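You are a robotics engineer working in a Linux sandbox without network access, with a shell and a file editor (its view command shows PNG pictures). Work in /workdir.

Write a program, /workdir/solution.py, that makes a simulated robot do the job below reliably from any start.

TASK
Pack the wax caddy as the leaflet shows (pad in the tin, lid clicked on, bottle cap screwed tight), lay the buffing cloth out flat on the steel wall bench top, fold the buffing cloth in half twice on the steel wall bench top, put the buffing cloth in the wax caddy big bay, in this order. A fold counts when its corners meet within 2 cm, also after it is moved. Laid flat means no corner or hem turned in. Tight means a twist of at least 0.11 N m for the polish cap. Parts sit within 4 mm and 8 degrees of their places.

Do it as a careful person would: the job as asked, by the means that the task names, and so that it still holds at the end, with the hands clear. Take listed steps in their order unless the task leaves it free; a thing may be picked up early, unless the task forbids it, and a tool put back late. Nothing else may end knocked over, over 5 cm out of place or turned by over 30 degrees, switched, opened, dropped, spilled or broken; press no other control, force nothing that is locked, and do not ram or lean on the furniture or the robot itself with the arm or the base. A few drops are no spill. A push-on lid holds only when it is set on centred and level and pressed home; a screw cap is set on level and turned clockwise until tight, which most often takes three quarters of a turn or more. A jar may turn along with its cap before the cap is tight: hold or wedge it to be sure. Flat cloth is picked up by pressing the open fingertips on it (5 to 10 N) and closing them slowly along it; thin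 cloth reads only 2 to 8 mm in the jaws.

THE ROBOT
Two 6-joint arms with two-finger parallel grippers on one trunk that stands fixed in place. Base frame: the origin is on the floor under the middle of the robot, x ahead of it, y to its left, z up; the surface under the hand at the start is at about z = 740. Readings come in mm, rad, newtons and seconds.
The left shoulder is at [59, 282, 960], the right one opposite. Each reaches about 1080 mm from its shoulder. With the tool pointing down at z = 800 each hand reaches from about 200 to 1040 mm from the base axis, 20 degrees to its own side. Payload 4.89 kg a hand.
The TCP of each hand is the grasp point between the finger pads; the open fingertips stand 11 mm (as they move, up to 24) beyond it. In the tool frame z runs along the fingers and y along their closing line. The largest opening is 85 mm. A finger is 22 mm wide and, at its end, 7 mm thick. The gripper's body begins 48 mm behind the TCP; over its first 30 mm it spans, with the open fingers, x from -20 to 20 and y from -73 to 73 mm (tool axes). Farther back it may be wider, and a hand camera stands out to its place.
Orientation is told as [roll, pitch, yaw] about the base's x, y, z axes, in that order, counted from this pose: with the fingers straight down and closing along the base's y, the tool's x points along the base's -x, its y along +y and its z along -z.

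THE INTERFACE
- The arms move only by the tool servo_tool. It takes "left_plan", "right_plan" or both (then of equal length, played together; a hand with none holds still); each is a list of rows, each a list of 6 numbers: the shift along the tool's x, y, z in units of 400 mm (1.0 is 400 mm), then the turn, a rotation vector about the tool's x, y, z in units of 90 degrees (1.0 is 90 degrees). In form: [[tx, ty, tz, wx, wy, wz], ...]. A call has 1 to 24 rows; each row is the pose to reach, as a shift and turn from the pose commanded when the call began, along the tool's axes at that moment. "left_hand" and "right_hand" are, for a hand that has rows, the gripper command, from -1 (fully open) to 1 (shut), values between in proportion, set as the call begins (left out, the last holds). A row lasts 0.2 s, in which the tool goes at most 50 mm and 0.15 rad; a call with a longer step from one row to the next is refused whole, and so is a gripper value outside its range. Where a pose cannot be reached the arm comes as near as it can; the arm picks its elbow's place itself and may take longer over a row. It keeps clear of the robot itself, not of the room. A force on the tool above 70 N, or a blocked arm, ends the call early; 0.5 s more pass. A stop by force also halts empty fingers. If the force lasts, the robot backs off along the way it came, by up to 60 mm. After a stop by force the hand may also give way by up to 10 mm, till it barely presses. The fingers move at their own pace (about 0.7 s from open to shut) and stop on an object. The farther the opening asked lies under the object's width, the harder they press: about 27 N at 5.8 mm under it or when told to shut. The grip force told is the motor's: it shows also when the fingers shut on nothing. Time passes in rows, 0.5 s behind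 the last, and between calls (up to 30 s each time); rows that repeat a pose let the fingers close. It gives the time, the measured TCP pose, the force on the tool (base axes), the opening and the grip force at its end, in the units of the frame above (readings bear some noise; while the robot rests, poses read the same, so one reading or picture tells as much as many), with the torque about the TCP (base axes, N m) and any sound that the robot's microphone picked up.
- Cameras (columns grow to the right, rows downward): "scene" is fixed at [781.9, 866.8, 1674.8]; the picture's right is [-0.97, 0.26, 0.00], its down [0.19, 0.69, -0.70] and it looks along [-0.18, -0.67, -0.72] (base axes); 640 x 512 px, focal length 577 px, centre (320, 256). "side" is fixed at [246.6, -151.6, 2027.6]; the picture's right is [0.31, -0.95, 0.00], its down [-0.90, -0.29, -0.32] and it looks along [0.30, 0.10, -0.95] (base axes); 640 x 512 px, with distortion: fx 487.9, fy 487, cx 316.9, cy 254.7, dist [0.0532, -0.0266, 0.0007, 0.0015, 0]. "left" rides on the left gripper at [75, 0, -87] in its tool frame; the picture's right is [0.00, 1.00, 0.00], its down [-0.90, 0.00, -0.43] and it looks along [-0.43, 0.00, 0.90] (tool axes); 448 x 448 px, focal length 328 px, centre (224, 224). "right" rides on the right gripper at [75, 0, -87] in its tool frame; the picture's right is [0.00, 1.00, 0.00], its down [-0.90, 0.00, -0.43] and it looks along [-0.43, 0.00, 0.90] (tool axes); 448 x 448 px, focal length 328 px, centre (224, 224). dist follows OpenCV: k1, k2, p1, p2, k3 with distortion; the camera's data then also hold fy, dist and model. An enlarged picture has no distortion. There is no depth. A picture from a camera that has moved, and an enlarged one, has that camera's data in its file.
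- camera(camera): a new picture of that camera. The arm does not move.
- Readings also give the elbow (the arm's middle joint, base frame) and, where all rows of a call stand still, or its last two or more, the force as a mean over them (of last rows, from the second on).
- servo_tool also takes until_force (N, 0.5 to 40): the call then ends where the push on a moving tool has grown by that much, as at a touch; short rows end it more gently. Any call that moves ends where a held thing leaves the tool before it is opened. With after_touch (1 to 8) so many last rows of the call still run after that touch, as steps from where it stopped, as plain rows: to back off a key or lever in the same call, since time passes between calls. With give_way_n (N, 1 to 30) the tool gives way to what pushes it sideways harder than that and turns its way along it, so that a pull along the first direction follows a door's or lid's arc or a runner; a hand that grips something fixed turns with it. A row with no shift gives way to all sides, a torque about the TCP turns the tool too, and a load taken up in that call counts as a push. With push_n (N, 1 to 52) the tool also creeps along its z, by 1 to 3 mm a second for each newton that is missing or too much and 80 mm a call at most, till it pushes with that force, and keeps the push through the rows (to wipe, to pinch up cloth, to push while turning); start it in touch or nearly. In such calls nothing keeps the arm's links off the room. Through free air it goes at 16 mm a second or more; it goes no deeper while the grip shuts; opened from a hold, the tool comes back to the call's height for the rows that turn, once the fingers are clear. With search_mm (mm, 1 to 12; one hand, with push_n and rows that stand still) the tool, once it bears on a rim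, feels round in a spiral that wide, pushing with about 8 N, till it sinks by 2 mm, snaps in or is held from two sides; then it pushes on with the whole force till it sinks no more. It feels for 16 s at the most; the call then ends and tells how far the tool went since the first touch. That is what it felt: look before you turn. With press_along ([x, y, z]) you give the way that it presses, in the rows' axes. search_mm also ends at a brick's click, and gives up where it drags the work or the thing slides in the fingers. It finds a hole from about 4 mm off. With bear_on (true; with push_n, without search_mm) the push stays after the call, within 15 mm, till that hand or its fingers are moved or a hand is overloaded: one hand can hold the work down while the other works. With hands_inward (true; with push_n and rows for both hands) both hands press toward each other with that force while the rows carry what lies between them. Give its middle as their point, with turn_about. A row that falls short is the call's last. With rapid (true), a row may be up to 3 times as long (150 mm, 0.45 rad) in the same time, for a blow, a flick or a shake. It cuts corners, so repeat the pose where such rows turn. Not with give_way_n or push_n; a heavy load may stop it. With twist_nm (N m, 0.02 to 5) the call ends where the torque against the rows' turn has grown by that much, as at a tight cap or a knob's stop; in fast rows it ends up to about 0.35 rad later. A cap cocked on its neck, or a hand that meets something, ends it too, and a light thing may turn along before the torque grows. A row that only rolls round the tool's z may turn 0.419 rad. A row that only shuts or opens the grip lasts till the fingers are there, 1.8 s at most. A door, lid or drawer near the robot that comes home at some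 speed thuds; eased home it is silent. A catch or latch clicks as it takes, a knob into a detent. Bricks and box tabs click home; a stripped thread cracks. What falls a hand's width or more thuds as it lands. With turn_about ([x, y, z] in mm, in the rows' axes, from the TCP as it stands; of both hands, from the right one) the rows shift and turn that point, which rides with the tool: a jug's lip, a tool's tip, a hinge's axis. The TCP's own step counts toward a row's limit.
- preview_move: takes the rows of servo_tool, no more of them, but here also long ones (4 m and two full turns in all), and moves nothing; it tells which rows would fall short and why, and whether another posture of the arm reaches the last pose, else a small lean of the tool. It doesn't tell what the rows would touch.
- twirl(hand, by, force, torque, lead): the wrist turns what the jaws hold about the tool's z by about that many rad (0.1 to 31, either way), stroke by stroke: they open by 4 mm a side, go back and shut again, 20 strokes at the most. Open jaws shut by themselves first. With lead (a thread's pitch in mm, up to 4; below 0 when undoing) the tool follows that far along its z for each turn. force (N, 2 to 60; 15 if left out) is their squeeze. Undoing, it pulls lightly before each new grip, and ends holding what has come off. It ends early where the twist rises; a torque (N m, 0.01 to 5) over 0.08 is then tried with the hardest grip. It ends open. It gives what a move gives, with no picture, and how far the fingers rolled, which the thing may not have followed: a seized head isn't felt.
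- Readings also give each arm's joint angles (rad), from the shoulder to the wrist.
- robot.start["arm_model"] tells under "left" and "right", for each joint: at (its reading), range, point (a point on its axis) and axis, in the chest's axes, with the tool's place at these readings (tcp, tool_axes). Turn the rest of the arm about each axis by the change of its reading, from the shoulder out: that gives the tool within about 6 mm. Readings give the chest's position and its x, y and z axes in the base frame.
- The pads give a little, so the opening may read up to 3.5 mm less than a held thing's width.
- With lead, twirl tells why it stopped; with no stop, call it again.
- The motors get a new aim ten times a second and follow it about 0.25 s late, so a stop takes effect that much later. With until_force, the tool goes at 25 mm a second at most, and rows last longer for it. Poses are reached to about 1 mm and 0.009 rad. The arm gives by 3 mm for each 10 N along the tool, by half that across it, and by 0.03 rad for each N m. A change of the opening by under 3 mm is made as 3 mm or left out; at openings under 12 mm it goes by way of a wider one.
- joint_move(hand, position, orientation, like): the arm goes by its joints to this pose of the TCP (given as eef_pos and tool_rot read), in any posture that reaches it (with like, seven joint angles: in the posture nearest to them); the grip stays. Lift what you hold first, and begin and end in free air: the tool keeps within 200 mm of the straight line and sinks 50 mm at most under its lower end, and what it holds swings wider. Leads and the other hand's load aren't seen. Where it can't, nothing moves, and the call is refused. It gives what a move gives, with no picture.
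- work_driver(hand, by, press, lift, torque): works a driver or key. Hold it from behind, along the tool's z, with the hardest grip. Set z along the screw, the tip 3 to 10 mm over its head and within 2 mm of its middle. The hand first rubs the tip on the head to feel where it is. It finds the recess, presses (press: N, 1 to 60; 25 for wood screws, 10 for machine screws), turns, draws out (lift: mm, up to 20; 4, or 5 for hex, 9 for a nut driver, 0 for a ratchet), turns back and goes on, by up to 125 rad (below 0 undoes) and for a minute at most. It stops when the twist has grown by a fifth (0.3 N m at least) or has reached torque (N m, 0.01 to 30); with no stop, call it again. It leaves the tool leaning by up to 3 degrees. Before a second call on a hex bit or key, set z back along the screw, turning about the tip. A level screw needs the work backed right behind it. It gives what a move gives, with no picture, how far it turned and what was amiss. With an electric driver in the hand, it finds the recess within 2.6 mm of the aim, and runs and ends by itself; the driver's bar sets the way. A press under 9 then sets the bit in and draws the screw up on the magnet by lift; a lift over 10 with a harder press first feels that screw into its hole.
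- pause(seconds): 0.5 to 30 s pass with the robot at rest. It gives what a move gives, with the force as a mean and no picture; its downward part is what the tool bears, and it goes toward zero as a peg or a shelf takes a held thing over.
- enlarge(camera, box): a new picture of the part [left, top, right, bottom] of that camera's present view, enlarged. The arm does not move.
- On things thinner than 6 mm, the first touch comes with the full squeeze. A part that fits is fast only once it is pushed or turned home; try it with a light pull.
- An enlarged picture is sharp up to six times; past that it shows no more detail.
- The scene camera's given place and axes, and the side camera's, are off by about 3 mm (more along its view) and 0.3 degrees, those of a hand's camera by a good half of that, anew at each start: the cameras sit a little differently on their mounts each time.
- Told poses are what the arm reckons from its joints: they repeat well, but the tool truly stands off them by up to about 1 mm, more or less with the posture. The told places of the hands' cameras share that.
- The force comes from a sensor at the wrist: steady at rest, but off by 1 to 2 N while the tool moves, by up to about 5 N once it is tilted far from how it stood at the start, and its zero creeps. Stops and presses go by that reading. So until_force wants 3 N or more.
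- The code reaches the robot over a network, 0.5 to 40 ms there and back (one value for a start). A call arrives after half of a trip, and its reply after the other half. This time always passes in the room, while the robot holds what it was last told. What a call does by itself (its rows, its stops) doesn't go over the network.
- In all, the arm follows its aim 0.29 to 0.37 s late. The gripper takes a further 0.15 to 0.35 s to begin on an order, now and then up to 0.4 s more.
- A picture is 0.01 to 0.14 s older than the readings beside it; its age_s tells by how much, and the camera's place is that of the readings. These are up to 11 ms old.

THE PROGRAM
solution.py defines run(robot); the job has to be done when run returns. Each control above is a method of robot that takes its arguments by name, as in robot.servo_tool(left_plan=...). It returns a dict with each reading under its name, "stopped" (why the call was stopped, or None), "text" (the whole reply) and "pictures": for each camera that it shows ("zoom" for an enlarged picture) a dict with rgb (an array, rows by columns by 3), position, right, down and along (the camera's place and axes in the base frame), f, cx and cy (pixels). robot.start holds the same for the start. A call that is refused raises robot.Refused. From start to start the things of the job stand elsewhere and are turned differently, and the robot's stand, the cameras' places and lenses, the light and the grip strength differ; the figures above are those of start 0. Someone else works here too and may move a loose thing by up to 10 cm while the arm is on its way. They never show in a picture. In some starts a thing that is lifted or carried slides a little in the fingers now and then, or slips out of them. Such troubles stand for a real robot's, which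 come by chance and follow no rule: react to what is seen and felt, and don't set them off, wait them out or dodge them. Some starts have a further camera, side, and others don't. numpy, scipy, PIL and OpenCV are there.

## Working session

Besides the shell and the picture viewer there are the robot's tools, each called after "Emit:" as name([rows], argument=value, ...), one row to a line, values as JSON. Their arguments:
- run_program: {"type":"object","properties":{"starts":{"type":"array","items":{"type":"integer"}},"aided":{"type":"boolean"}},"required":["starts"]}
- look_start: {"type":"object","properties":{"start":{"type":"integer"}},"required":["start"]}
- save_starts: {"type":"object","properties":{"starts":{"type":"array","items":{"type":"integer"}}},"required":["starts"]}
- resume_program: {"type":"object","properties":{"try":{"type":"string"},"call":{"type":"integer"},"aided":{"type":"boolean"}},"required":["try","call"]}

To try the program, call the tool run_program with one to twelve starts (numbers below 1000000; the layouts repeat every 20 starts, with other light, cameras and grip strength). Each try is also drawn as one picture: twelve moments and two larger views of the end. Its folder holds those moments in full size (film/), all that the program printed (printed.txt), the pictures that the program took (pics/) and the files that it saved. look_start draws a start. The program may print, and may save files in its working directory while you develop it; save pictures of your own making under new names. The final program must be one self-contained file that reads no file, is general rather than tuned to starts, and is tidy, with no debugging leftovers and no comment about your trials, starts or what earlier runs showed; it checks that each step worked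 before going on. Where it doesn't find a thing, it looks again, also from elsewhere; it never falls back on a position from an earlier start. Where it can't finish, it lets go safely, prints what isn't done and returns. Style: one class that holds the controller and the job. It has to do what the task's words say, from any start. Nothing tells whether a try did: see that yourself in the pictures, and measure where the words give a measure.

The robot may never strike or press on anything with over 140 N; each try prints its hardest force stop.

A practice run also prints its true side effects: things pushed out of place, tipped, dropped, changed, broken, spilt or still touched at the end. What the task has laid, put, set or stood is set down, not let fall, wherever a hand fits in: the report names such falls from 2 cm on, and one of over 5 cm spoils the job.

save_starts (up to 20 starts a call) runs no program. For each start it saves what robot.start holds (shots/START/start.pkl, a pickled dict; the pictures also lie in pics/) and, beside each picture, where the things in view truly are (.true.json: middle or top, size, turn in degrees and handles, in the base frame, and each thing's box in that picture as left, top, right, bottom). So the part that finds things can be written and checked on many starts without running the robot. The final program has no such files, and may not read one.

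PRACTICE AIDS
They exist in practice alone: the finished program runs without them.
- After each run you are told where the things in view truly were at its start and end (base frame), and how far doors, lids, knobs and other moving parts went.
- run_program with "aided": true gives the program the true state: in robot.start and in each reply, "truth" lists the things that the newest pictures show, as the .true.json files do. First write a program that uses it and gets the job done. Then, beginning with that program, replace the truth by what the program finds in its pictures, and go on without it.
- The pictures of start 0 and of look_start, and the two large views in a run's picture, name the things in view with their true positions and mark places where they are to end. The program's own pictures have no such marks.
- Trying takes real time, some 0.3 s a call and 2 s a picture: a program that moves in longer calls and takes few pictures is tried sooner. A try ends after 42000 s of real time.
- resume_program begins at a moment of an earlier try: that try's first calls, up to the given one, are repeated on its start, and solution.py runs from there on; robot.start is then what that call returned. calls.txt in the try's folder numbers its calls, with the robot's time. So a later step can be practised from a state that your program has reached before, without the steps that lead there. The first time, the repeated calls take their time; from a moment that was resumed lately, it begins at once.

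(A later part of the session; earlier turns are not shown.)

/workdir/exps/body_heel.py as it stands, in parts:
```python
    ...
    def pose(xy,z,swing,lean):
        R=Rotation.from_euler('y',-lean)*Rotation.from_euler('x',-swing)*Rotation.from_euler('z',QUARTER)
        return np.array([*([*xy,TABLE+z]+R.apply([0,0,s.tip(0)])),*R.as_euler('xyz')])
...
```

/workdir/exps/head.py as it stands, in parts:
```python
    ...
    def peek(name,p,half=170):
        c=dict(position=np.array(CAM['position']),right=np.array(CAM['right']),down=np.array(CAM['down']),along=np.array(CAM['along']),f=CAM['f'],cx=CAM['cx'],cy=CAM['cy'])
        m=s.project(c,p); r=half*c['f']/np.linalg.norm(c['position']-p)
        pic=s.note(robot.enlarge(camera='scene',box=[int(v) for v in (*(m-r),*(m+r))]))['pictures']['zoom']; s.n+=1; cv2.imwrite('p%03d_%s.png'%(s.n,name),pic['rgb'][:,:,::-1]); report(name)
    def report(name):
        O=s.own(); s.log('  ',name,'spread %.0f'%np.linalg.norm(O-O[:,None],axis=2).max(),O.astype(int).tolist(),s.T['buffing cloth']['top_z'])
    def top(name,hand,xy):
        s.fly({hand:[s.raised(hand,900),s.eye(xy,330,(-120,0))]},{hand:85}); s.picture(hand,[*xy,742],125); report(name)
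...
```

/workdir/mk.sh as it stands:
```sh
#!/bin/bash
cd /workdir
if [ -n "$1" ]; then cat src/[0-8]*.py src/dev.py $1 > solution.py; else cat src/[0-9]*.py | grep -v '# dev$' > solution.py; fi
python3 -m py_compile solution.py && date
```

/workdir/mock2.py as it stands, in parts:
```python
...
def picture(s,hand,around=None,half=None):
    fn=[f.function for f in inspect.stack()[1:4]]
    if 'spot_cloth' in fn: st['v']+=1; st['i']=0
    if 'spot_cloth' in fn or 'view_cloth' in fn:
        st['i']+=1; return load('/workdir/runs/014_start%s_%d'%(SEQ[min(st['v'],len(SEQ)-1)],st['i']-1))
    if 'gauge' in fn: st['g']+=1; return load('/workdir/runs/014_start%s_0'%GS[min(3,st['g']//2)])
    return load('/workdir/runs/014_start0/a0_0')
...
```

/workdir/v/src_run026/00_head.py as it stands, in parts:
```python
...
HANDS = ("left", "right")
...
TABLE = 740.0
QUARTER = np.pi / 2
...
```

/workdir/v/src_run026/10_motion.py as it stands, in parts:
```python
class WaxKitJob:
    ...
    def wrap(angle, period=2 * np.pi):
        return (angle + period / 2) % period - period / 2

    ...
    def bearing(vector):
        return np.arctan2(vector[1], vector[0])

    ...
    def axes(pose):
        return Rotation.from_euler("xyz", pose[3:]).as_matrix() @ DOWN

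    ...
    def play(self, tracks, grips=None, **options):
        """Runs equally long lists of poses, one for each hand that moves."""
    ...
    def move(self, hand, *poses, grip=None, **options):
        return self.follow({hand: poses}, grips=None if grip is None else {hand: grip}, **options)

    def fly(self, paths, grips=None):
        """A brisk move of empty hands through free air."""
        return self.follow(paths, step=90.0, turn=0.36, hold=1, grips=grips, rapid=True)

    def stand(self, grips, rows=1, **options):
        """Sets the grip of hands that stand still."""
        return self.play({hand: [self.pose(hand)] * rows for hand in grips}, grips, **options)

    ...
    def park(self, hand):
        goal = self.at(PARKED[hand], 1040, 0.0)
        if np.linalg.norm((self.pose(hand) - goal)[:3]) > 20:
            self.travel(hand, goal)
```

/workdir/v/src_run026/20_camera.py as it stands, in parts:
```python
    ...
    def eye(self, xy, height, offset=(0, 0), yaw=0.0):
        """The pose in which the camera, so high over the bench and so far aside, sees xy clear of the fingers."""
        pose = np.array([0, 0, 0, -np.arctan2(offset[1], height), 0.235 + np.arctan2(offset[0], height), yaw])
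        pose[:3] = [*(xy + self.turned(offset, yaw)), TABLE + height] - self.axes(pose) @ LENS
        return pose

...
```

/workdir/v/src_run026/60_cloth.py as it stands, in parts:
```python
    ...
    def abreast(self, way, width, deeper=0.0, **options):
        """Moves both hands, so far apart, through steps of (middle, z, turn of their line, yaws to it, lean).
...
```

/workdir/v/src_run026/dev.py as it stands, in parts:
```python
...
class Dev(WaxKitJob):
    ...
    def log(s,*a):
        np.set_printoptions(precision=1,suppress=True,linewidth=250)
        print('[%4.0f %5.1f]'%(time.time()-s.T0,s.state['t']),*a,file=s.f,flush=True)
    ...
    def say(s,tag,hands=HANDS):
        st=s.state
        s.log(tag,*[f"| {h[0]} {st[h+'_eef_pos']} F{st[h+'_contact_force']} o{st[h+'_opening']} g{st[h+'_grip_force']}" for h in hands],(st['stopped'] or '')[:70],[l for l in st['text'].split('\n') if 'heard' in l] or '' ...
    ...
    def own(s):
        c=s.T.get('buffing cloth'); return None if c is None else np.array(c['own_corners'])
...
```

View /workdir/m1.png

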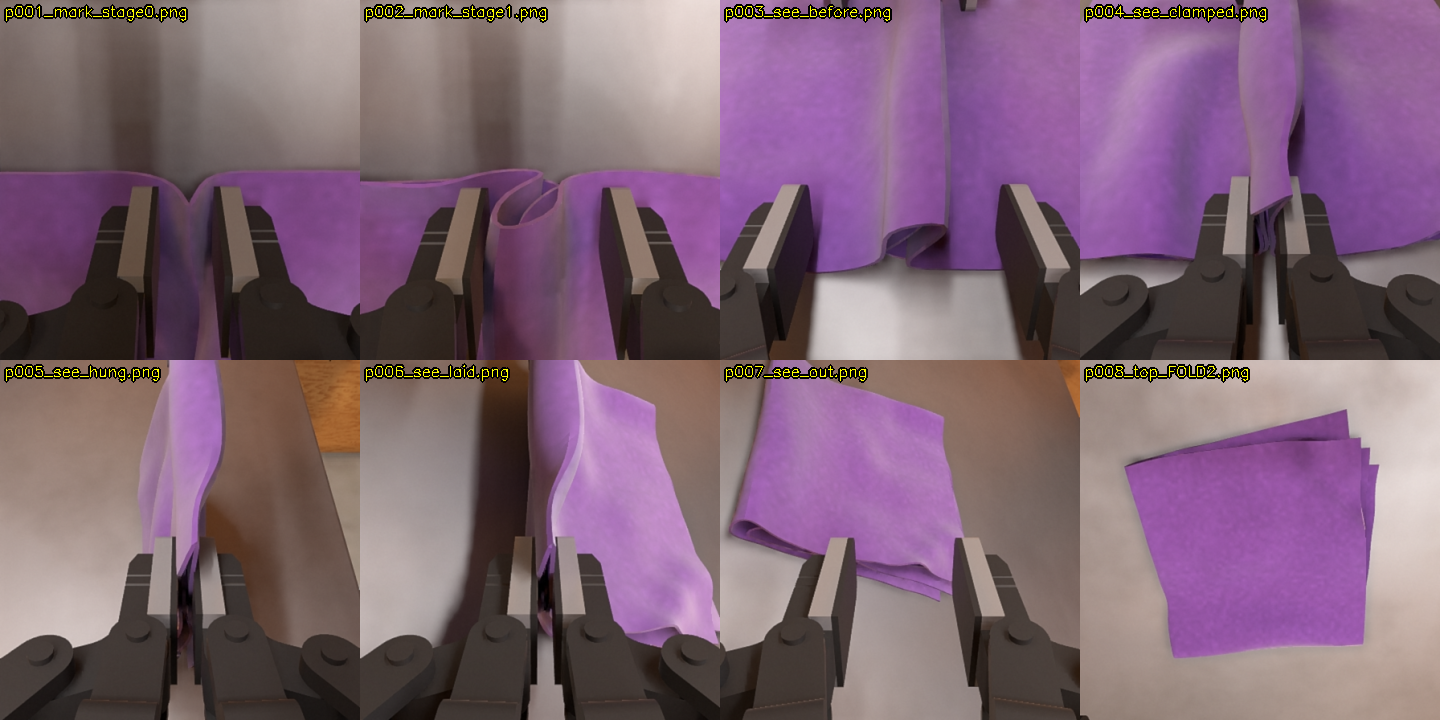

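```bash
cd /workdir
cat runs/014_start9/log.txt | cut -c1-230 | tail -25; sed -n '85,114p' runs/014_start9/calls.txt | cut -c1-110; grep -n "" runs/026_start60/calls.txt | sed -n '312,338p' | cut -c1-100
```

```text
[ 327  97.9] expo [0.03, 0.02, 0.7, 0.08] pair 0 3 Q
[ 341 102.5] spots {'left': (array([422.,  37.]), -75), 'right': (array([ 289., -119.]), -11)} 36
[ 391 108.4] shut | l [421.7, 35.8, 765.3] F[-2.2, -0.9, 10.6] o2.6 g42.2 | r [289.7, -117.9, 765.5] F[-0.9, 0.4, 19.7] o2.6 g18.5  
[ 429 113.0] lifted | l [480.9, 71.1, 1087.4] F[-0.4, -0.1, -0.3] o2.6 g42.5 | r [481.2, -121.6, 1085.9] F[-0.4, 0.0, -0.1] o2.6 g18.5  
[ 440 114.3] taut | l [480.8, 76.5, 1088.3] F[-0.2, -2.1, 0.2] o2.6 g42.8 | r [481.3, -126.8, 1086.8] F[0.2, 2.9, 0.4] o2.6 g18.3 stopped in row 3 (right hand): the force on the tool changed by as muc 
[ 440 114.3] width 203.30061485396448
[ 481 119.3] laid | l [349.3, 73.0, 765.7] F[-0.4, 0.1, 1.4] o2.6 g41.5 | r [350.1, -123.1, 765.7] F[-0.3, 0.7, 3.5] o2.6 g18.1  
[ 495 121.2] open | l [349.2, 73.0, 763.8] F[0.0, 0.3, 3.1] o40.3 g0.0 | r [350.4, -122.9, 763.8] F[-0.8, 0.0, 5.9] o40.6 g1.1  
[ 505 122.6] spread | l [349.5, 95.3, 763.7] F[-0.3, -2.2, 4.0] o40.3 g1.0 | r [351.1, -144.6, 763.8] F[0.2, 3.5, 4.6] o40.6 g0.7  
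[ 532 132.9] c0 [[326, 119, 741], [622, 118, 743], [622, -177, 741], [332, -169, 744]] 1.0 750.0
[ 549 137.5] on | l [602.2, 97.1, 765.4] F[-1.3, 0.7, 6.4] o9.9 g0.1 | r [600.8, -155.9, 765.6] F[-1.1, 0.2, 6.6] o10.2 g0.1  
[ 566 140.2] hauled | l [711.5, 100.2, 765.5] F[-1.2, -1.4, 5.2] o9.9 g0.0 | r [710.7, -157.6, 765.7] F[-1.6, 1.8, 5.6] o10.2 g0.3  
[ 592 150.3] d0 [[434, 119, 741], [731, 120, 743], [732, -177, 741], [438, -169, 744]] 1.0 747.0
[ 605 154.9] spots {'left': (array([720., -28.]), -1), 'right': (array([448., -25.]), -1)} 36
[ 622 157.6] shut | l [720.1, -28.7, 765.2] F[-1.1, 1.1, 7.7] o2.6 g39.2 | r [449.1, -25.4, 765.3] F[-0.2, 1.4, 6.8] o2.6 g42.3  
[ 663 162.8] folded | l [616.0, -89.4, 768.9] F[-0.5, -0.2, 1.6] o2.6 g39.2 | r [343.1, -89.3, 769.5] F[0.4, 1.4, -0.4] o2.6 g42.3  
[ 696 174.4] f1 [[330, 53, 742], [627, 52, 745], [632, 48, 742], [335, 48, 741]] 0.51 754.0
[ 714 179.4] spots {'left': (array([481.,  45.]), -90), 'right': (array([481., -85.]), 90)} 40
[ 774 185.3] shut | l [481.6, 44.1, 766.3] F[0.0, -2.3, 7.0] o2.9 g8.3 | r [481.8, -84.1, 765.9] F[0.2, 2.6, 6.7] o2.9 g6.9  
[ 822 190.1] folded | l [417.7, 40.8, 770.2] F[-0.7, 2.1, -1.4] o2.9 g8.4 | r [416.8, -91.5, 769.8] F[0.1, 1.2, 1.2] o2.9 g7.2  
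[ 867 201.8] f2 [[542, 48, 741], [560, 41, 742], [602, -9, 743], [500, -75, 741]] 0.33 776.0
[ 892 206.9] spots {'right': (array([443., -48.]), 90)} 44
[ 950 212.7] shut | l [450.6, 379.8, 999.6] F[-0.1, 0.3, 0.1] o23.7 g0.1 | r [443.1, -48.2, 766.8] F[-1.2, -0.6, 7.5] o4.8 g6.4  
[1037 221.4] in bay | l [450.7, 379.8, 999.6] F[0.1, -0.1, -0.1] o23.7 g0.0 | r [601.3, -429.4, 778.3] F[0.2, 0.4, 0.5] o2.9 g43.2  
[1091 232.8] f3 [[684, -352, 745], [717, -354, 745], [743, -421, 754], [716, -496, 745]] 0.29 794.0
85 140.2 s servo_tool
86 141.6 s servo_tool
87 143.6 s servo_tool
88 143.7 s enlarge
89 145.4 s servo_tool
90 145.4 s enlarge
91 147.2 s servo_tool
92 147.3 s enlarge
93 148.2 s servo_tool
94 148.2 s enlarge
95 150.3 s servo_tool
96 150.4 s enlarge
97 152.4 s servo_tool
98 153.7 s servo_tool
99 154.9 s servo_tool
100 157.6 s servo_tool
101 162.8 s servo_tool
102 164.1 s servo_tool
103 165.7 s servo_tool
104 167.7 s servo_tool
105 167.7 s enlarge
106 169.1 s servo_tool
107 169.1 s enlarge
108 170.8 s servo_tool
109 170.9 s enlarge
110 172.2 s servo_tool
111 172.2 s enlarge
112 174.4 s servo_tool
113 174.5 s enlarge
114 176.7 s servo_tool
312:312 492.3 s servo_tool
313:313 493.3 s pause
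314:314 493.3 s enlarge
315:315 495.6 s servo_tool
316:316 496.7 s servo_tool
317:317 497.7 s pause
318:318 497.7 s enlarge
319:319 499.8 s servo_tool
320:320 501.1 s servo_tool
321:321 502.4 s servo_tool
322:322 508.2 s servo_tool
323:323 512.1 s servo_tool
324:324 512.1 s enlarge
325:325 515.6 s servo_tool
326:326 515.6 s enlarge
327:327 517.1 s servo_tool
328:328 518.8 s servo_tool
329:329 520.9 s servo_tool
330:330 521.9 s pause
331:331 521.9 s enlarge
332:332 524.2 s servo_tool
333:333 525.3 s servo_tool
334:334 526.3 s pause
335:335 526.3 s enlarge
336:336 528.4 s servo_tool
337:337 529.7 s servo_tool
338:338 530.9 s servo_tool
```

```bash
cd /workdir && cat > exps/body_flap.py <<'EOF'
    from scipy.spatial.transform import Slerp
    s.work=np.array([s.leaflet[:,0].min()-248,10.])
    def fr(tip,lean,tilt,stalk):
        """hand leaning toward bearing lean by tilt; stalk = yaw before tilting"""
        return np.array(tip,float),Rotation.from_rotvec([-tilt*np.sin(lean),tilt*np.cos(lean),0])*Rotation.from_euler('z',stalk)
    def now(h):
        p=s.pose(h); R=Rotation.from_euler('xyz',p[3:]); return p[:3]-R.apply([0,0,s.tip(0)]),R
    def glide(ways,step=20,turn=.12,**k):
        last={h:now(h) for h in ways}; tr={h:[] for h in ways}
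        for i in range(len(next(iter(ways.values())))):
            n=int(np.ceil(max(max(np.linalg.norm(w[i][0]-last[h][0])/step,(w[i][1]*last[h][1].inv()).magnitude()/turn) for h,w in ways.items())+1e-6))
            for h,w in ways.items():
                sl=Slerp([0,1],Rotation.concatenate([last[h][1],w[i][1]]))
                for t in np.arange(1,n+1)/n:
                    R=sl(t); e=R.as_euler('xyz'); y0=tr[h][-1][5] if tr[h] else s.pose(h)[5]; e[2]=y0+s.wrap(e[2]-y0)
                    tr[h].append(np.array([*(last[h][0]+t*(w[i][0]-last[h][0])+R.apply([0,0,s.tip(0)])),*e]))
                last[h]=w[i]
        s.play(tr,**k)
        for h,w in ways.items():
            p,R=now(h); e=np.linalg.norm(p-w[-1][0]); a=(R*w[-1][1].inv()).magnitude()
            if e>3 or a>.05 or s.state['stopped']: s.log('  SHORT',h,round(e),round(a,2),s.state[h+'_joint angles'],s.state['stopped'])
    def see(name,h='left',half=70):
        p=s.pose(h); s.picture(h,p[:3]+s.axes(p)@[0,0,25],half); s.say(name); report(name)
    d=np.radians; f=np.array([0,-1.]); L1=g('l1',.87); hang=130.5; last=s.work+56*f; sk=g('sk',8)
    a,b=s.pose('left'),s.pose('right'); W=np.linalg.norm((a-b)[:2])+1; turn=s.wrap(s.bearing((a-b)[:2])-QUARTER); yaws=(QUARTER,QUARTER)
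    at=lambda back,z,lean=0:(last-back*f,TABLE+z,-QUARTER,yaws,f,lean)
    B=hang+g('B',150)
    s.abreast([((a+b)[:2]/2,TABLE+hang+25,turn,yaws),at(B,hang+25),at(B-25,hang-sk),at(hang+60,hang-sk-8,.2*L1),at(hang-20,.45*hang,.7*L1),at(25,25,L1),at(0,14,L1)],W,step=25)
    s.stand({'left':24}); p=s.pose('left'); off=np.array([0,-22*np.sin(L1),22*np.cos(L1),0,0,0]); s.move('left',p+off,p+off+[0,0,90,0,0,0],step=20)
    tip=now('right')[0]; o=np.array([tip[0]-12,tip[1]-18,TABLE]); s.log('origin',o)
    s.fly({'left':[s.at(o[:2]+[200,200],950,0),s.eye(o[:2]+[130,100],380,(0,90))]},{'left':60}); s.picture('left',o+[130,80,0],190); report('fold1')
    tau=g('tau',.45); ell=np.array([1,-1,0])/np.sqrt(2); nrm=np.array([1,1,0])/np.sqrt(2); up=np.array([0,0,1.])
    def flap(u,v,K): dd=(K-u-v)/np.sqrt(2); return o+[u,v,0]+dd*nrm+(dd+6)*up
    catch=lambda tip:fr(tip,d(135),tau,d(-45))
    C=flap(0,150,185); s.fly({'left':[catch(C-90*ell+110*up)]})
    first=True
    for K in g('Ks',[170,185]):
        way=[fr(o+[45,40,62],d(-70),.85,d(-50))] if first else []; first=False
        glide({'right':way+[fr(flap(12,18,K),d(-45),d(45),d(-135+g('tw',0)))]},step=15)
        s.log('K',K,'nominal C',flap(0,150,K)); s.picture('left',flap(0,150,K)+20*ell,80); report('flap')
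    peek('flap',flap(0,150,K)+50*ell,120)
    O=s.own(); O=O[np.argsort(np.linalg.norm(O-flap(0,150,K),axis=1))[:2]]; C=O.mean(0) if g('true',0) else flap(0,150,K)
    T=C+g('s',20)*ell-g('h',12)*up; T[2]=max(T[2],TABLE+12); back=catch(T)[1].apply([0,0,1.])
    glide({'left':[catch(T+45*back-15*ell),catch(T)]},step=15); see('around'); s.stand({'left':0}); see('caught')
    lu,lv=g('lu',21),g('lv',140); Lf=g('lf',.6)
    def both_at(x,z,lean,tw,tilt=.9,dy=0): return fr(o+[x-(lu-12)*np.sin(lean)/np.sin(Lf),lv,z-(lu-12)*(1-abs(np.sin(lean)/np.sin(Lf)))],0,lean,-QUARTER),fr(o+[x,18+dy,z],-QUARTER,tilt,tw)
    P=[(fr(o+[80,lv+8,78],d(160),.3,d(-70)),fr(o+[120,55,118],d(-70),.9,d(-110))),both_at(150,128,0,d(-100)),both_at(215,90,.5*Lf,d(-125))]
    glide({'left':[p[0] for p in P],'right':[p[1] for p in P]}); see('over')
    P=[both_at(270,35,Lf,d(-150)),both_at(285+g('more',0),g('zend',15),Lf,d(-160),.87)]
    glide({'left':[p[0] for p in P],'right':[p[1] for p in P]}); see('laid'); peek('laid',o+[230,75,20],120)
    s.stand({'left':24,'right':20}); ways={}
    for h in HANDS:
        p,R=now(h); q=p+R.apply([0,0,18.])+(np.array([14,0,0]) if h=='left' else np.array([0,-8,0])); ways[h]=[(q,R),(q+[0,0,70],R)]
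    glide(ways,step=12); s.park('right'); top('FOLD2','left',o[:2]+[220,75])
EOF
cat exps/head.py exps/body_flap.py > exps/flap.py; ./mk.sh exps/flap.py; echo "true=1" > variants.txt; cat mock2.py | head -50
```

```text
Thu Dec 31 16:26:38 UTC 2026
"""smoke test: mock robot, vision of parts by truth, cloth pictures replayed from run 014"""
import sys,inspect,random
src=open('/workdir/mock.py').read().split("os.makedirs")[0]; exec(src)
sys.path.insert(0,'/workdir'); from off import load,TRUE
os.makedirs('/tmp/mock',exist_ok=True); os.chdir('/tmp/mock'); os.system('rm -f *')
ns=runpy.run_path('/workdir/solution.py'); J=ns['WaxKitJob']; g=J.pose.__globals__
r=Robot(0); T={t['name']:t for t in r.st['truth']}
SEQ=sys.argv[1].split(',') if len(sys.argv)>1 else ['0/a0','0/b','0/c0','0/d0','1/c1','1/c2','1/d2']; GS=['1/d2','1/f1','1/f2','1/f3']; st={'v':-1,'i':0,'g':-1}
def picture(s,hand,around=None,half=None):
    fn=[f.function for f in inspect.stack()[1:4]]
    if 'spot_cloth' in fn: st['v']+=1; st['i']=0
    if 'spot_cloth' in fn or 'view_cloth' in fn:
        st['i']+=1; return load('/workdir/runs/014_start%s_%d'%(SEQ[min(st['v'],len(SEQ)-1)],st['i']-1))
    if 'gauge' in fn: st['g']+=1; return load('/workdir/runs/014_start%s_0'%GS[min(3,st['g']//2)])
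    return load('/workdir/runs/014_start0/a0_0')
J.picture=picture
def survey(s,names):
    c=np.array(T['wax caddy']['centre'][:2]); s.caddy={k:c+v for k,v in g['CADDY'].items()}
    L=T['leaflet']; s.leaflet=np.array(L['centre'][:2])+s.turned([[-96.5,-210],[-96.5,210]],np.radians(L['yaw']+90))
    C=np.array(T['buffing cloth']['corners'])[:,:2]; s.cloth=np.vstack([np.linspace(C[i],C[(i+1)%4],150) for i in range(4)])
    for n in names: s.loose[n]=np.array(T[TRUE[n]]['centre'][:2])
J.survey=survey
def fit(s,pic,name,xy,z): s.last=1; return np.array([*xy,10.])
J.fit_circle=fit
J.find_part=lambda s,v,n,lo,hi:np.array(T[TRUE[n]]['centre'][:2])
GG={'n':0}
def gauge(s,hand,around,half):
    n=GG['n']; GG['n']+=1
    sz=np.array([(297,297),(302,151),(154,155),(154,155)][min(n,3)],float); c=np.array(s.work if n<3 else s.caddy['bay'])+(3,2)
    if n==0: c=c+(30,20)
    s.fly({hand: s.detour(hand, s.eye(c, 400, yaw=-np.pi/2), 900)})
    C=c+np.array([[1,1],[-1,1],[-1,-1],[1,-1]])*sz/2; s.cloth=np.vstack([np.linspace(C[i],C[(i+1)%4],150) for i in range(4)])
    return (C+np.roll(C,-1,0))/2,sz
J.gauge=gauge
_sp=J.spot_cloth
J.spot_cloth=lambda s,h,a,half: _sp(s,h,a,half) if h=='left' else (None,a)
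_so=r.servo_tool
def servo(**k):
    if k.get('until_force')==3: k={a:([[v*.3 for v in row] for row in b] if a.endswith('plan') else b) for a,b in k.items()}
    o=_so(**k)
    if k.get('push_n')==48: o['right_wrist_torque']=[0,0,.2]; 
    if k.get('push_n')==30: o['text']='heard: snap'
    return o
r.servo_tool=servo
ns['run'](r); print('mock ok',r.n,'calls',round(r.st['t']),'s')
```

```bash
cd /workdir; ls; cat variants.txt; wc -l src/*.py exps/head.py exps/body_flap.py solution.py; cat exps/body_flap.py
```

```text
__pycache__
cv1.py
exp.py
exps
lay.py
lg.py
lr.py
m1.png
m2.png
m3.png
mk.sh
mock.py
mock2.py
montage.py
off.py
pics
runs
shots
show_truth.py
solution.py
src
start0
t_corner.py
t_fit.py
t_fit2.py
t_flat.py
t_survey.py
tools.py
v
variants.txt
vg.py
vs.py
true=1
    57 src/00_head.py
   162 src/10_motion.py
    75 src/20_camera.py
   157 src/30_scene.py
   285 src/40_pack.py
   108 src/50_outline.py
   300 src/60_cloth.py
    58 src/dev.py
    20 exps/head.py
    54 exps/body_flap.py
  1276 solution.py
  2552 total
    from scipy.spatial.transform import Slerp
    s.work=np.array([s.leaflet[:,0].min()-248,10.])
    def fr(tip,lean,tilt,stalk):
        """hand leaning toward bearing lean by tilt; stalk = yaw before tilting"""
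        return np.array(tip,float),Rotation.from_rotvec([-tilt*np.sin(lean),tilt*np.cos(lean),0])*Rotation.from_euler('z',stalk)
    def now(h):
        p=s.pose(h); R=Rotation.from_euler('xyz',p[3:]); return p[:3]-R.apply([0,0,s.tip(0)]),R
    def glide(ways,step=20,turn=.12,**k):
        last={h:now(h) for h in ways}; tr={h:[] for h in ways}
        for i in range(len(next(iter(ways.values())))):
            n=int(np.ceil(max(max(np.linalg.norm(w[i][0]-last[h][0])/step,(w[i][1]*last[h][1].inv()).magnitude()/turn) for h,w in ways.items())+1e-6))
            for h,w in ways.items():
                sl=Slerp([0,1],Rotation.concatenate([last[h][1],w[i][1]]))
                for t in np.arange(1,n+1)/n:
                    R=sl(t); e=R.as_euler('xyz'); y0=tr[h][-1][5] if tr[h] else s.pose(h)[5]; e[2]=y0+s.wrap(e[2]-y0)
                    tr[h].append(np.array([*(last[h][0]+t*(w[i][0]-last[h][0])+R.apply([0,0,s.tip(0)])),*e]))
                last[h]=w[i]
        s.play(tr,**k)
        for h,w in ways.items():
            p,R=now(h); e=np.linalg.norm(p-w[-1][0]); a=(R*w[-1][1].inv()).magnitude()
            if e>3 or a>.05 or s.state['stopped']: s.log('  SHORT',h,round(e),round(a,2),s.state[h+'_joint angles'],s.state['stopped'])
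    def see(name,h='left',half=70):
        p=s.pose(h); s.picture(h,p[:3]+s.axes(p)@[0,0,25],half); s.say(name); report(name)
    d=np.radians; f=np.array([0,-1.]); L1=g('l1',.87); hang=130.5; last=s.work+56*f; sk=g('sk',8)
    a,b=s.pose('left'),s.pose('right'); W=np.linalg.norm((a-b)[:2])+1; turn=s.wrap(s.bearing((a-b)[:2])-QUARTER); yaws=(QUARTER,QUARTER)
    at=lambda back,z,lean=0:(last-back*f,TABLE+z,-QUARTER,yaws,f,lean)
    B=hang+g('B',150)
    s.abreast([((a+b)[:2]/2,TABLE+hang+25,turn,yaws),at(B,hang+25),at(B-25,hang-sk),at(hang+60,hang-sk-8,.2*L1),at(hang-20,.45*hang,.7*L1),at(25,25,L1),at(0,14,L1)],W,step=25)
    s.stand({'left':24}); p=s.pose('left'); off=np.array([0,-22*np.sin(L1),22*np.cos(L1),0,0,0]); s.move('left',p+off,p+off+[0,0,90,0,0,0],step=20)
    tip=now('right')[0]; o=np.array([tip[0]-12,tip[1]-18,TABLE]); s.log('origin',o)
    s.fly({'left':[s.at(o[:2]+[200,200],950,0),s.eye(o[:2]+[130,100],380,(0,90))]},{'left':60}); s.picture('left',o+[130,80,0],190); report('fold1')
    tau=g('tau',.45); ell=np.array([1,-1,0])/np.sqrt(2); nrm=np.array([1,1,0])/np.sqrt(2); up=np.array([0,0,1.])
    def flap(u,v,K): dd=(K-u-v)/np.sqrt(2); return o+[u,v,0]+dd*nrm+(dd+6)*up
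    catch=lambda tip:fr(tip,d(135),tau,d(-45))
    C=flap(0,150,185); s.fly({'left':[catch(C-90*ell+110*up)]})
    first=True
    for K in g('Ks',[170,185]):
        way=[fr(o+[45,40,62],d(-70),.85,d(-50))] if first else []; first=False
        glide({'right':way+[fr(flap(12,18,K),d(-45),d(45),d(-135+g('tw',0)))]},step=15)
        s.log('K',K,'nominal C',flap(0,150,K)); s.picture('left',flap(0,150,K)+20*ell,80); report('flap')
    peek('flap',flap(0,150,K)+50*ell,120)
    O=s.own(); O=O[np.argsort(np.linalg.norm(O-flap(0,150,K),axis=1))[:2]]; C=O.mean(0) if g('true',0) else flap(0,150,K)
    T=C+g('s',20)*ell-g('h',12)*up; T[2]=max(T[2],TABLE+12); back=catch(T)[1].apply([0,0,1.])
    glide({'left':[catch(T+45*back-15*ell),catch(T)]},step=15); see('around'); s.stand({'left':0}); see('caught')
    lu,lv=g('lu',21),g('lv',140); Lf=g('lf',.6)
    def both_at(x,z,lean,tw,tilt=.9,dy=0): return fr(o+[x-(lu-12)*np.sin(lean)/np.sin(Lf),lv,z-(lu-12)*(1-abs(np.sin(lean)/np.sin(Lf)))],0,lean,-QUARTER),fr(o+[x,18+dy,z],-QUARTER,tilt,tw)
    P=[(fr(o+[80,lv+8,78],d(160),.3,d(-70)),fr(o+[120,55,118],d(-70),.9,d(-110))),both_at(150,128,0,d(-100)),both_at(215,90,.5*Lf,d(-125))]
    glide({'left':[p[0] for p in P],'right':[p[1] for p in P]}); see('over')
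    P=[both_at(270,35,Lf,d(-150)),both_at(285+g('more',0),g('zend',15),Lf,d(-160),.87)]
    glide({'left':[p[0] for p in P],'right':[p[1] for p in P]}); see('laid'); peek('laid',o+[230,75,20],120)
    s.stand({'left':24,'right':20}); ways={}
    for h in HANDS:
        p,R=now(h); q=p+R.apply([0,0,18.])+(np.array([14,0,0]) if h=='left' else np.array([0,-8,0])); ways[h]=[(q,R),(q+[0,0,70],R)]
    glide(ways,step=12); s.park('right'); top('FOLD2','left',o[:2]+[220,75])
```

```bash
cd /workdir; cat exps/head.py; cat src/00_head.py src/10_motion.py
```

```text
def variant():
    L=open('/workdir/variants.txt').read().strip().split('\n'); open('/workdir/variants.txt','w').write('\n'.join(L[1:])+'\n'); return eval('dict(%s)'%L[0]),L[0]
def run(robot):
    s=Dev(robot); V,txt=variant(); s.log('VAR',txt); g=V.get
    def peek(name,p,half=170):
        c=dict(position=np.array(CAM['position']),right=np.array(CAM['right']),down=np.array(CAM['down']),along=np.array(CAM['along']),f=CAM['f'],cx=CAM['cx'],cy=CAM['cy'])
        m=s.project(c,p); r=half*c['f']/np.linalg.norm(c['position']-p)
        pic=s.note(robot.enlarge(camera='scene',box=[int(v) for v in (*(m-r),*(m+r))]))['pictures']['zoom']; s.n+=1; cv2.imwrite('p%03d_%s.png'%(s.n,name),pic['rgb'][:,:,::-1]); report(name)
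    def report(name):
        O=s.own(); s.log('  ',name,'spread %.0f'%np.linalg.norm(O-O[:,None],axis=2).max(),O.astype(int).tolist(),s.T['buffing cloth']['top_z'])
    def top(name,hand,xy):
        s.fly({hand:[s.raised(hand,900),s.eye(xy,330,(-120,0))]},{hand:85}); s.picture(hand,[*xy,742],125); report(name)
    CAM=s.note(robot.camera(camera='scene'))['pictures']['scene']
    STATE={60:((690,-378),[[835,-223],[850,196]],[[562.0, 90.0], [413.5, 11.9], [561.9, -59.5], [712.5, 14.0]]),
           57:((588,-379),[[742,-184],[786,234]],[[501.5, 89.5], [353.5, 14.8], [502.6, -57.0], [653.7, 13.0]]),
           9:((641,-430),[[786,-260],[786,160]],[[481,50.],[330,-24],[481,-99],[632,-24]])}
    import os; bay,s.leaflet,mids=(np.array(v,float) for v in STATE[int(os.getcwd().split('start')[-1].split('_')[0])]); s.caddy={'bay':bay}
    s.work=np.array([min(760, s.leaflet[:, 0].min() - 45) - 195, max(bay[1] + 380, 10)])
    def jaw(name,half=60,dz=-30): s.picture('left',s.pose('left')[:3]+[0,14,dz],half); s.say(name); report(name)
    both=lambda v:dict.fromkeys(HANDS,v)
from collections import namedtuple

import cv2
import numpy as np
from scipy import ndimage
from scipy.optimize import least_squares
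from scipy.spatial.transform import Rotation

HANDS = ("left", "right")
OTHER = {"left": "right", "right": "left"}
SIDE = {"left": 1, "right": -1}
ARM_BASE = {"left": np.array([60.0, 420.0]), "right": np.array([60.0, -420.0])}
PARKED = {"left": (400.0, 540.0), "right": (400.0, -390.0)}
REACH = 800.0
DOWN = np.diag([-1.0, 1.0, -1.0])
LENS = np.array([75.0, 0.0, -87.0])
TABLE = 740.0
QUARTER = np.pi / 2

# bite: how high over its foot the fingertips take a part. well, mouth, seat: where it goes,
# the height at which its foot enters and the height at which it rests. yaw: of the hand there.
Part = namedtuple("Part", "width height bite well mouth seat yaw")
PARTS = {
    "tin": Part(56, 38, 21, "big well", 760, 744, 0.8),
    "pad": Part(44, 16, 6.5, "big well", 782, 778, 0.8),
    "lid": Part(58, 24, 8, "big well", 782, 775.5, 0.8),
    "bottle": Part(38, 89, 40, "middle well", 760, 744, -QUARTER),
    "cap": Part(25, 17, 4, "middle well", 833, 827, 2.55),
    "brush": Part(27, 76, 32, "small well", 760, 744, -QUARTER),
}
# What a thing shows from above: a circle's radius, the colour in it, and its depth under the top.
CIRCLES = {
    "tin": (26, "yellow", 0), "pad": (21.7, "orange", 0), "filled tin": (26, "orange", 0), "lid": (28.5, "dark", 0),
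    "bottle": (18.6, "white", 19), "cap": (12.3, "green", 0), "brush": (12.7, "dark", 6),
    "big well": (29, "bluish", 0), "middle well": (20.2, "bluish", 0), "small well": (14.2, "bluish", 0),
}
# Places in the caddy, from its middle, along its long side and to the left of that.
CADDY = {"big well": (110, 67), "middle well": (110, -10.5), "small well": (110, -75), "bay": (-39, 0)}

CLOTH = 297.0
DIAGONALS = np.array([[1, 1], [-1, 1], [-1, -1], [1, -1]]) / np.sqrt(2)
Corner = namedtuple("Corner", "xy inward index doubt")
PINCH = 36.0
# A fold is made by lifting the cloth at both ends of the crease. sides: the sides of the outline (left, near,
# right, far) that the left and the right hand take, insets: how far in, yaws: of the hands to the crease,
# turn: the crease's angle to the y axis, forward: the way in which the cloth is laid, lean: of the hands then,
# size and leeway: of the outline that it must give.
Fold = namedtuple("Fold", "layers sides insets yaws turn forward lean size leeway")
FOLDS = (
    Fold(1, (3, 1), (12, 12), (QUARTER, QUARTER), -QUARTER, np.array([0.0, -1.0]), 0.4, (302, 151), 7),
    Fold(2, (0, 2), (16, 8), (-QUARTER, QUARTER), 0.0, np.array([-1.0, 0.0]), 0.8, (154, 155), 13),
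)


class Unfinished(Exception):
    """A step could not be done."""


class WaxKitJob:
    """Controller and job. A pose is [x, y, z, roll, pitch, yaw] in the base frame (mm, rad)."""

    def __init__(self, robot):
        self.robot = robot
        self.state = dict(robot.start)
        self.loose = {}
        self.packed = []
        self.caddy = {}
        self.leaflet = None
        self.cloth = None
        self.work = None
        self.lens_error = {hand: np.zeros(2) for hand in HANDS}

    # ------------------------------------------------------------------ readings

    def note(self, reply):
        self.state.update(reply)
        return reply

    def pose(self, hand):
        """The measured pose, its yaw counted within the range of the last joint."""
        roll, pitch, yaw = self.state[hand + "_tool_rot"]
        heading = -SIDE[hand] * self.state[hand + "_joint angles"][0]
        return np.array([*self.state[hand + "_eef_pos"], roll, pitch, heading + self.wrap(yaw - heading)])

    def force(self, hand):
        return np.array(self.state[hand + "_contact_force"])

    def opening(self, hand):
        return self.state[hand + "_opening"]

    # ------------------------------------------------------------------ geometry

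    @staticmethod
    def wrap(angle, period=2 * np.pi):
        return (angle + period / 2) % period - period / 2

    @staticmethod
    def unit(vector):
        return np.asarray(vector, float) / max(np.linalg.norm(vector), 1e-9)

    @staticmethod
    def turned(vectors, angle):
        return np.asarray(vectors, float) @ [[np.cos(angle), np.sin(angle)], [-np.sin(angle), np.cos(angle)]]

    @staticmethod
    def bearing(vector):
        return np.arctan2(vector[1], vector[0])

    @staticmethod
    def axes(pose):
        return Rotation.from_euler("xyz", pose[3:]).as_matrix() @ DOWN

    @staticmethod
    def at(xy, z, yaw):
        return np.array([xy[0], xy[1], z, 0.0, 0.0, yaw])

    @staticmethod
    def tip(opening):
        """How far the fingertips stand beyond the TCP at this opening."""
        return 24.3 - 57.15 + np.sqrt(57.15 ** 2 - (opening / 2 - 6) ** 2)

    @staticmethod
    def heading(hand, xy):
        """The yaw at which the last joint is in the middle of its range when the hand is at xy."""
        ray = np.asarray(xy[:2]) - ARM_BASE[hand]
        return np.arctan2(ray[1], ray[0]) + SIDE[hand] * np.arcsin(min(1.0, 134 / np.linalg.norm(ray)))

    @staticmethod
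    def stretch(hand, xy):
        return np.linalg.norm(np.asarray(xy[:2]) - ARM_BASE[hand])

    # -------------------------------------------------------------------- motion

    def play(self, tracks, grips=None, **options):
        """Runs equally long lists of poses, one for each hand that moves."""
        for hand, width in (grips or {}).items():
            options[hand + "_hand"] = float(np.clip(1 - width / 42.5, -1, 1))
        done, total = 0, len(next(iter(tracks.values())))
        while True:
            starts = {hand: self.pose(hand) for hand in tracks}
            count = min(24, total - done)
            while count > 1 and any(abs(t[done + count - 1][5] - starts[h][5]) > 3.0 for h, t in tracks.items()):
                count -= 1
            for hand, track in tracks.items():
                back = self.axes(starts[hand]).T
                options[hand + "_plan"] = [
                    [*map(float, back @ (pose[:3] - starts[hand][:3]) / 400),
                     *map(float, Rotation.from_matrix(back @ self.axes(pose)).as_rotvec() / QUARTER)]
                    for pose in track[done:done + count]]
            reply = self.note(self.robot.servo_tool(**options))
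            done += count
            if done == total or reply["stopped"]:
                return reply
            tracks = self.bridged(tracks, done, options.get("rapid", False))
            total = len(next(iter(tracks.values())))

    def bridged(self, tracks, done, rapid):
        """The tracks with rows added where a hand lags too far behind its next row."""
        rows = self.between({h: self.pose(h) for h in tracks}, {h: t[done] for h, t in tracks.items()},
                            140 if rapid else 48, 0.42 if rapid else 0.14)
        return {hand: track[:done] + rows[hand] + track[done + 1:] for hand, track in tracks.items()}

    @staticmethod
    def between(starts, ends, step, turn):
        count = max(max(np.linalg.norm((ends[h] - starts[h])[:3]) / step,
                        np.linalg.norm((ends[h] - starts[h])[3:]) / turn) for h in starts)
        count = max(1, int(np.ceil(count)))
        return {h: list(np.linspace(starts[h], ends[h], count + 1)[1:]) for h in starts}

    def follow(self, paths, step=45.0, turn=0.14, hold=0, grips=None, **options):
        """Moves one or both hands through their waypoints in straight lines."""
        tracks = {hand: [] for hand in paths}
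        last = {hand: self.pose(hand) for hand in paths}
        for index in range(max(map(len, paths.values()))):
            ends = {hand: np.array(path[min(index, len(path) - 1)], float) for hand, path in paths.items()}
            for hand, rows in self.between(last, ends, step, turn).items():
                tracks[hand] += rows
            last = ends
        return self.play({h: t + [t[-1]] * hold for h, t in tracks.items()}, grips, **options)

    def move(self, hand, *poses, grip=None, **options):
        return self.follow({hand: poses}, grips=None if grip is None else {hand: grip}, **options)

    def fly(self, paths, grips=None):
        """A brisk move of empty hands through free air."""
        return self.follow(paths, step=90.0, turn=0.36, hold=1, grips=grips, rapid=True)

    def stand(self, grips, rows=1, **options):
        """Sets the grip of hands that stand still."""
        return self.play({hand: [self.pose(hand)] * rows for hand in grips}, grips, **options)

    def raised(self, hand, z):
        pose = self.pose(hand)
        pose[2] = max(pose[2], z)
        return pose

    def detour(self, hand, goal, z):
        """Waypoints up to height z, round the leaflet and on to the goal."""
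        start = self.raised(hand, z)
        over = np.array([*goal[:2], max(z, goal[2]), *goal[3:]])
        way = [start, over, goal]
        if self.leaflet is not None and abs(start[1] - goal[1]) > 30:
            front, (right, left) = self.leaflet[:, 0].min() - 75, self.leaflet[:, 1]
            if min(start[1], goal[1]) < left + 100 and max(start[1], goal[1]) > right - 100:
                way[1:1] = [np.array([min(pose[0], front), *pose[1:]]) for pose in (start, over)]
        kept = [self.pose(hand)]
        for pose in way[:-1]:
            if min(np.abs(pose - other).max() for other in (kept[-1], goal)) > 3:
                kept.append(pose)
        return kept[1:] + [goal]

    def travel(self, hand, goal, grip=None):
        """Takes an empty hand over everything that stands on the bench."""
        self.fly({hand: self.detour(hand, goal, 890)}, None if grip is None else {hand: grip})

    def park(self, hand):
        goal = self.at(PARKED[hand], 1040, 0.0)
        if np.linalg.norm((self.pose(hand) - goal)[:3]) > 20:
            self.travel(hand, goal)
```

Emit:
resume_program(try="014_start9", call=100, aided=true)

```text
start 9: the program crashed; ended at 171 s after 7 calls; force stops 0; side effects: wx pad on the floor; wx lid on the floor; wx cloth is still touched; picture: runs/037_start9/film.png
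truly, at the start (base frame, mm): paste wax tin middle [349.0, 9.0, 759.0], turned -133.0 degrees; polish bottle middle [599.0, 415.0, 784.0], turned -73.0 degrees; detail brush middle [533.0, 104.0, 778.0], turned 96.0 degrees; applicator pad middle [615.0, 2.0, 748.0], turned 41.0 degrees; wax tin lid middle [465.0, -93.0, 752.0], turned 160.0 degrees; polish cap middle [410.0, 306.0, 748.0], turned 168.0 degrees; buffing cloth middle [750.0, 256.0, 756.0], its own corners [[792.0, 294.0, 741.0], [835.0, 230.0, 764.0], [659.0, 217.0, 742.0], [714.0, 344.0, 741.0]], 30% lying open; steel wall bench top top [630.0, -95.0, 740.0], turned -90.0 degrees; wax caddy big bay top [641.0, -430.0, 744.0], turned -90.0 degrees; wax caddy middle [680.0, -430.0, 755.0], turned -90.0 degrees; leaflet middle [883.0, -51.0, 873.0], turned -100.0 degrees
truly, at the end (base frame, mm): paste wax tin middle [339.0, -217.0, 767.0], turned -179.0 degrees; polish bottle middle [419.0, 671.0, 759.0], turned 2.0 degrees; detail brush middle [507.0, 520.0, 753.0], turned 76.0 degrees; applicator pad middle [327.0, -774.0, 8.0], turned 29.0 degrees; wax tin lid middle [311.0, -839.0, 12.0], turned 164.0 degrees; polish cap middle [591.0, 729.0, 749.0], turned -84.0 degrees; buffing cloth middle [540.0, 15.0, 743.0], its own corners [[390.0, 86.0, 742.0], [685.0, 85.0, 745.0], [691.0, 83.0, 742.0], [394.0, 83.0, 741.0]], 50% lying open; steel wall bench top top [630.0, -95.0, 740.0], turned -90.0 degrees; wax caddy big bay top [641.0, -430.0, 744.0], turned -90.0 degrees; leaflet middle [883.0, -51.0, 873.0], turned -100.0 degrees
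Traceback (most recent call last):
  File "solution.py", line 1257, in run
    C=flap(0,150,185); s.fly({'left':[catch(C-90*ell+110*up)]})
                       ~~~~~^^^^^^^^^^^^^^^^^^^^^^^^^^^^^^^^^^^
  File "solution.py", line 186, in fly
    return self.follow(paths, step=90.0, turn=0.36, hold=1, grips=grips, rapid=True)
           ~~~~~~~~~~~^^^^^^^^^^^^^^^^^^^^^^^^^^^^^^^^^^^^^^^^^^^^^^^^^^^^^^^^^^^^^^
  File "solution.py", line 175, in follow
    ends = {hand: np.array(path[min(index, len(path) - 1)], float) for hand, path in paths.items()}
                  ~~~~~~~~^^^^^^^^^^^^^^^^^^^^^^^^^^^^^^^^^^^^^^^^
ValueError: setting an array element with a sequence. The requested array has an inhomogeneous shape after 1 dimensions. The detected shape was (2,) + inhomogeneous part.
```

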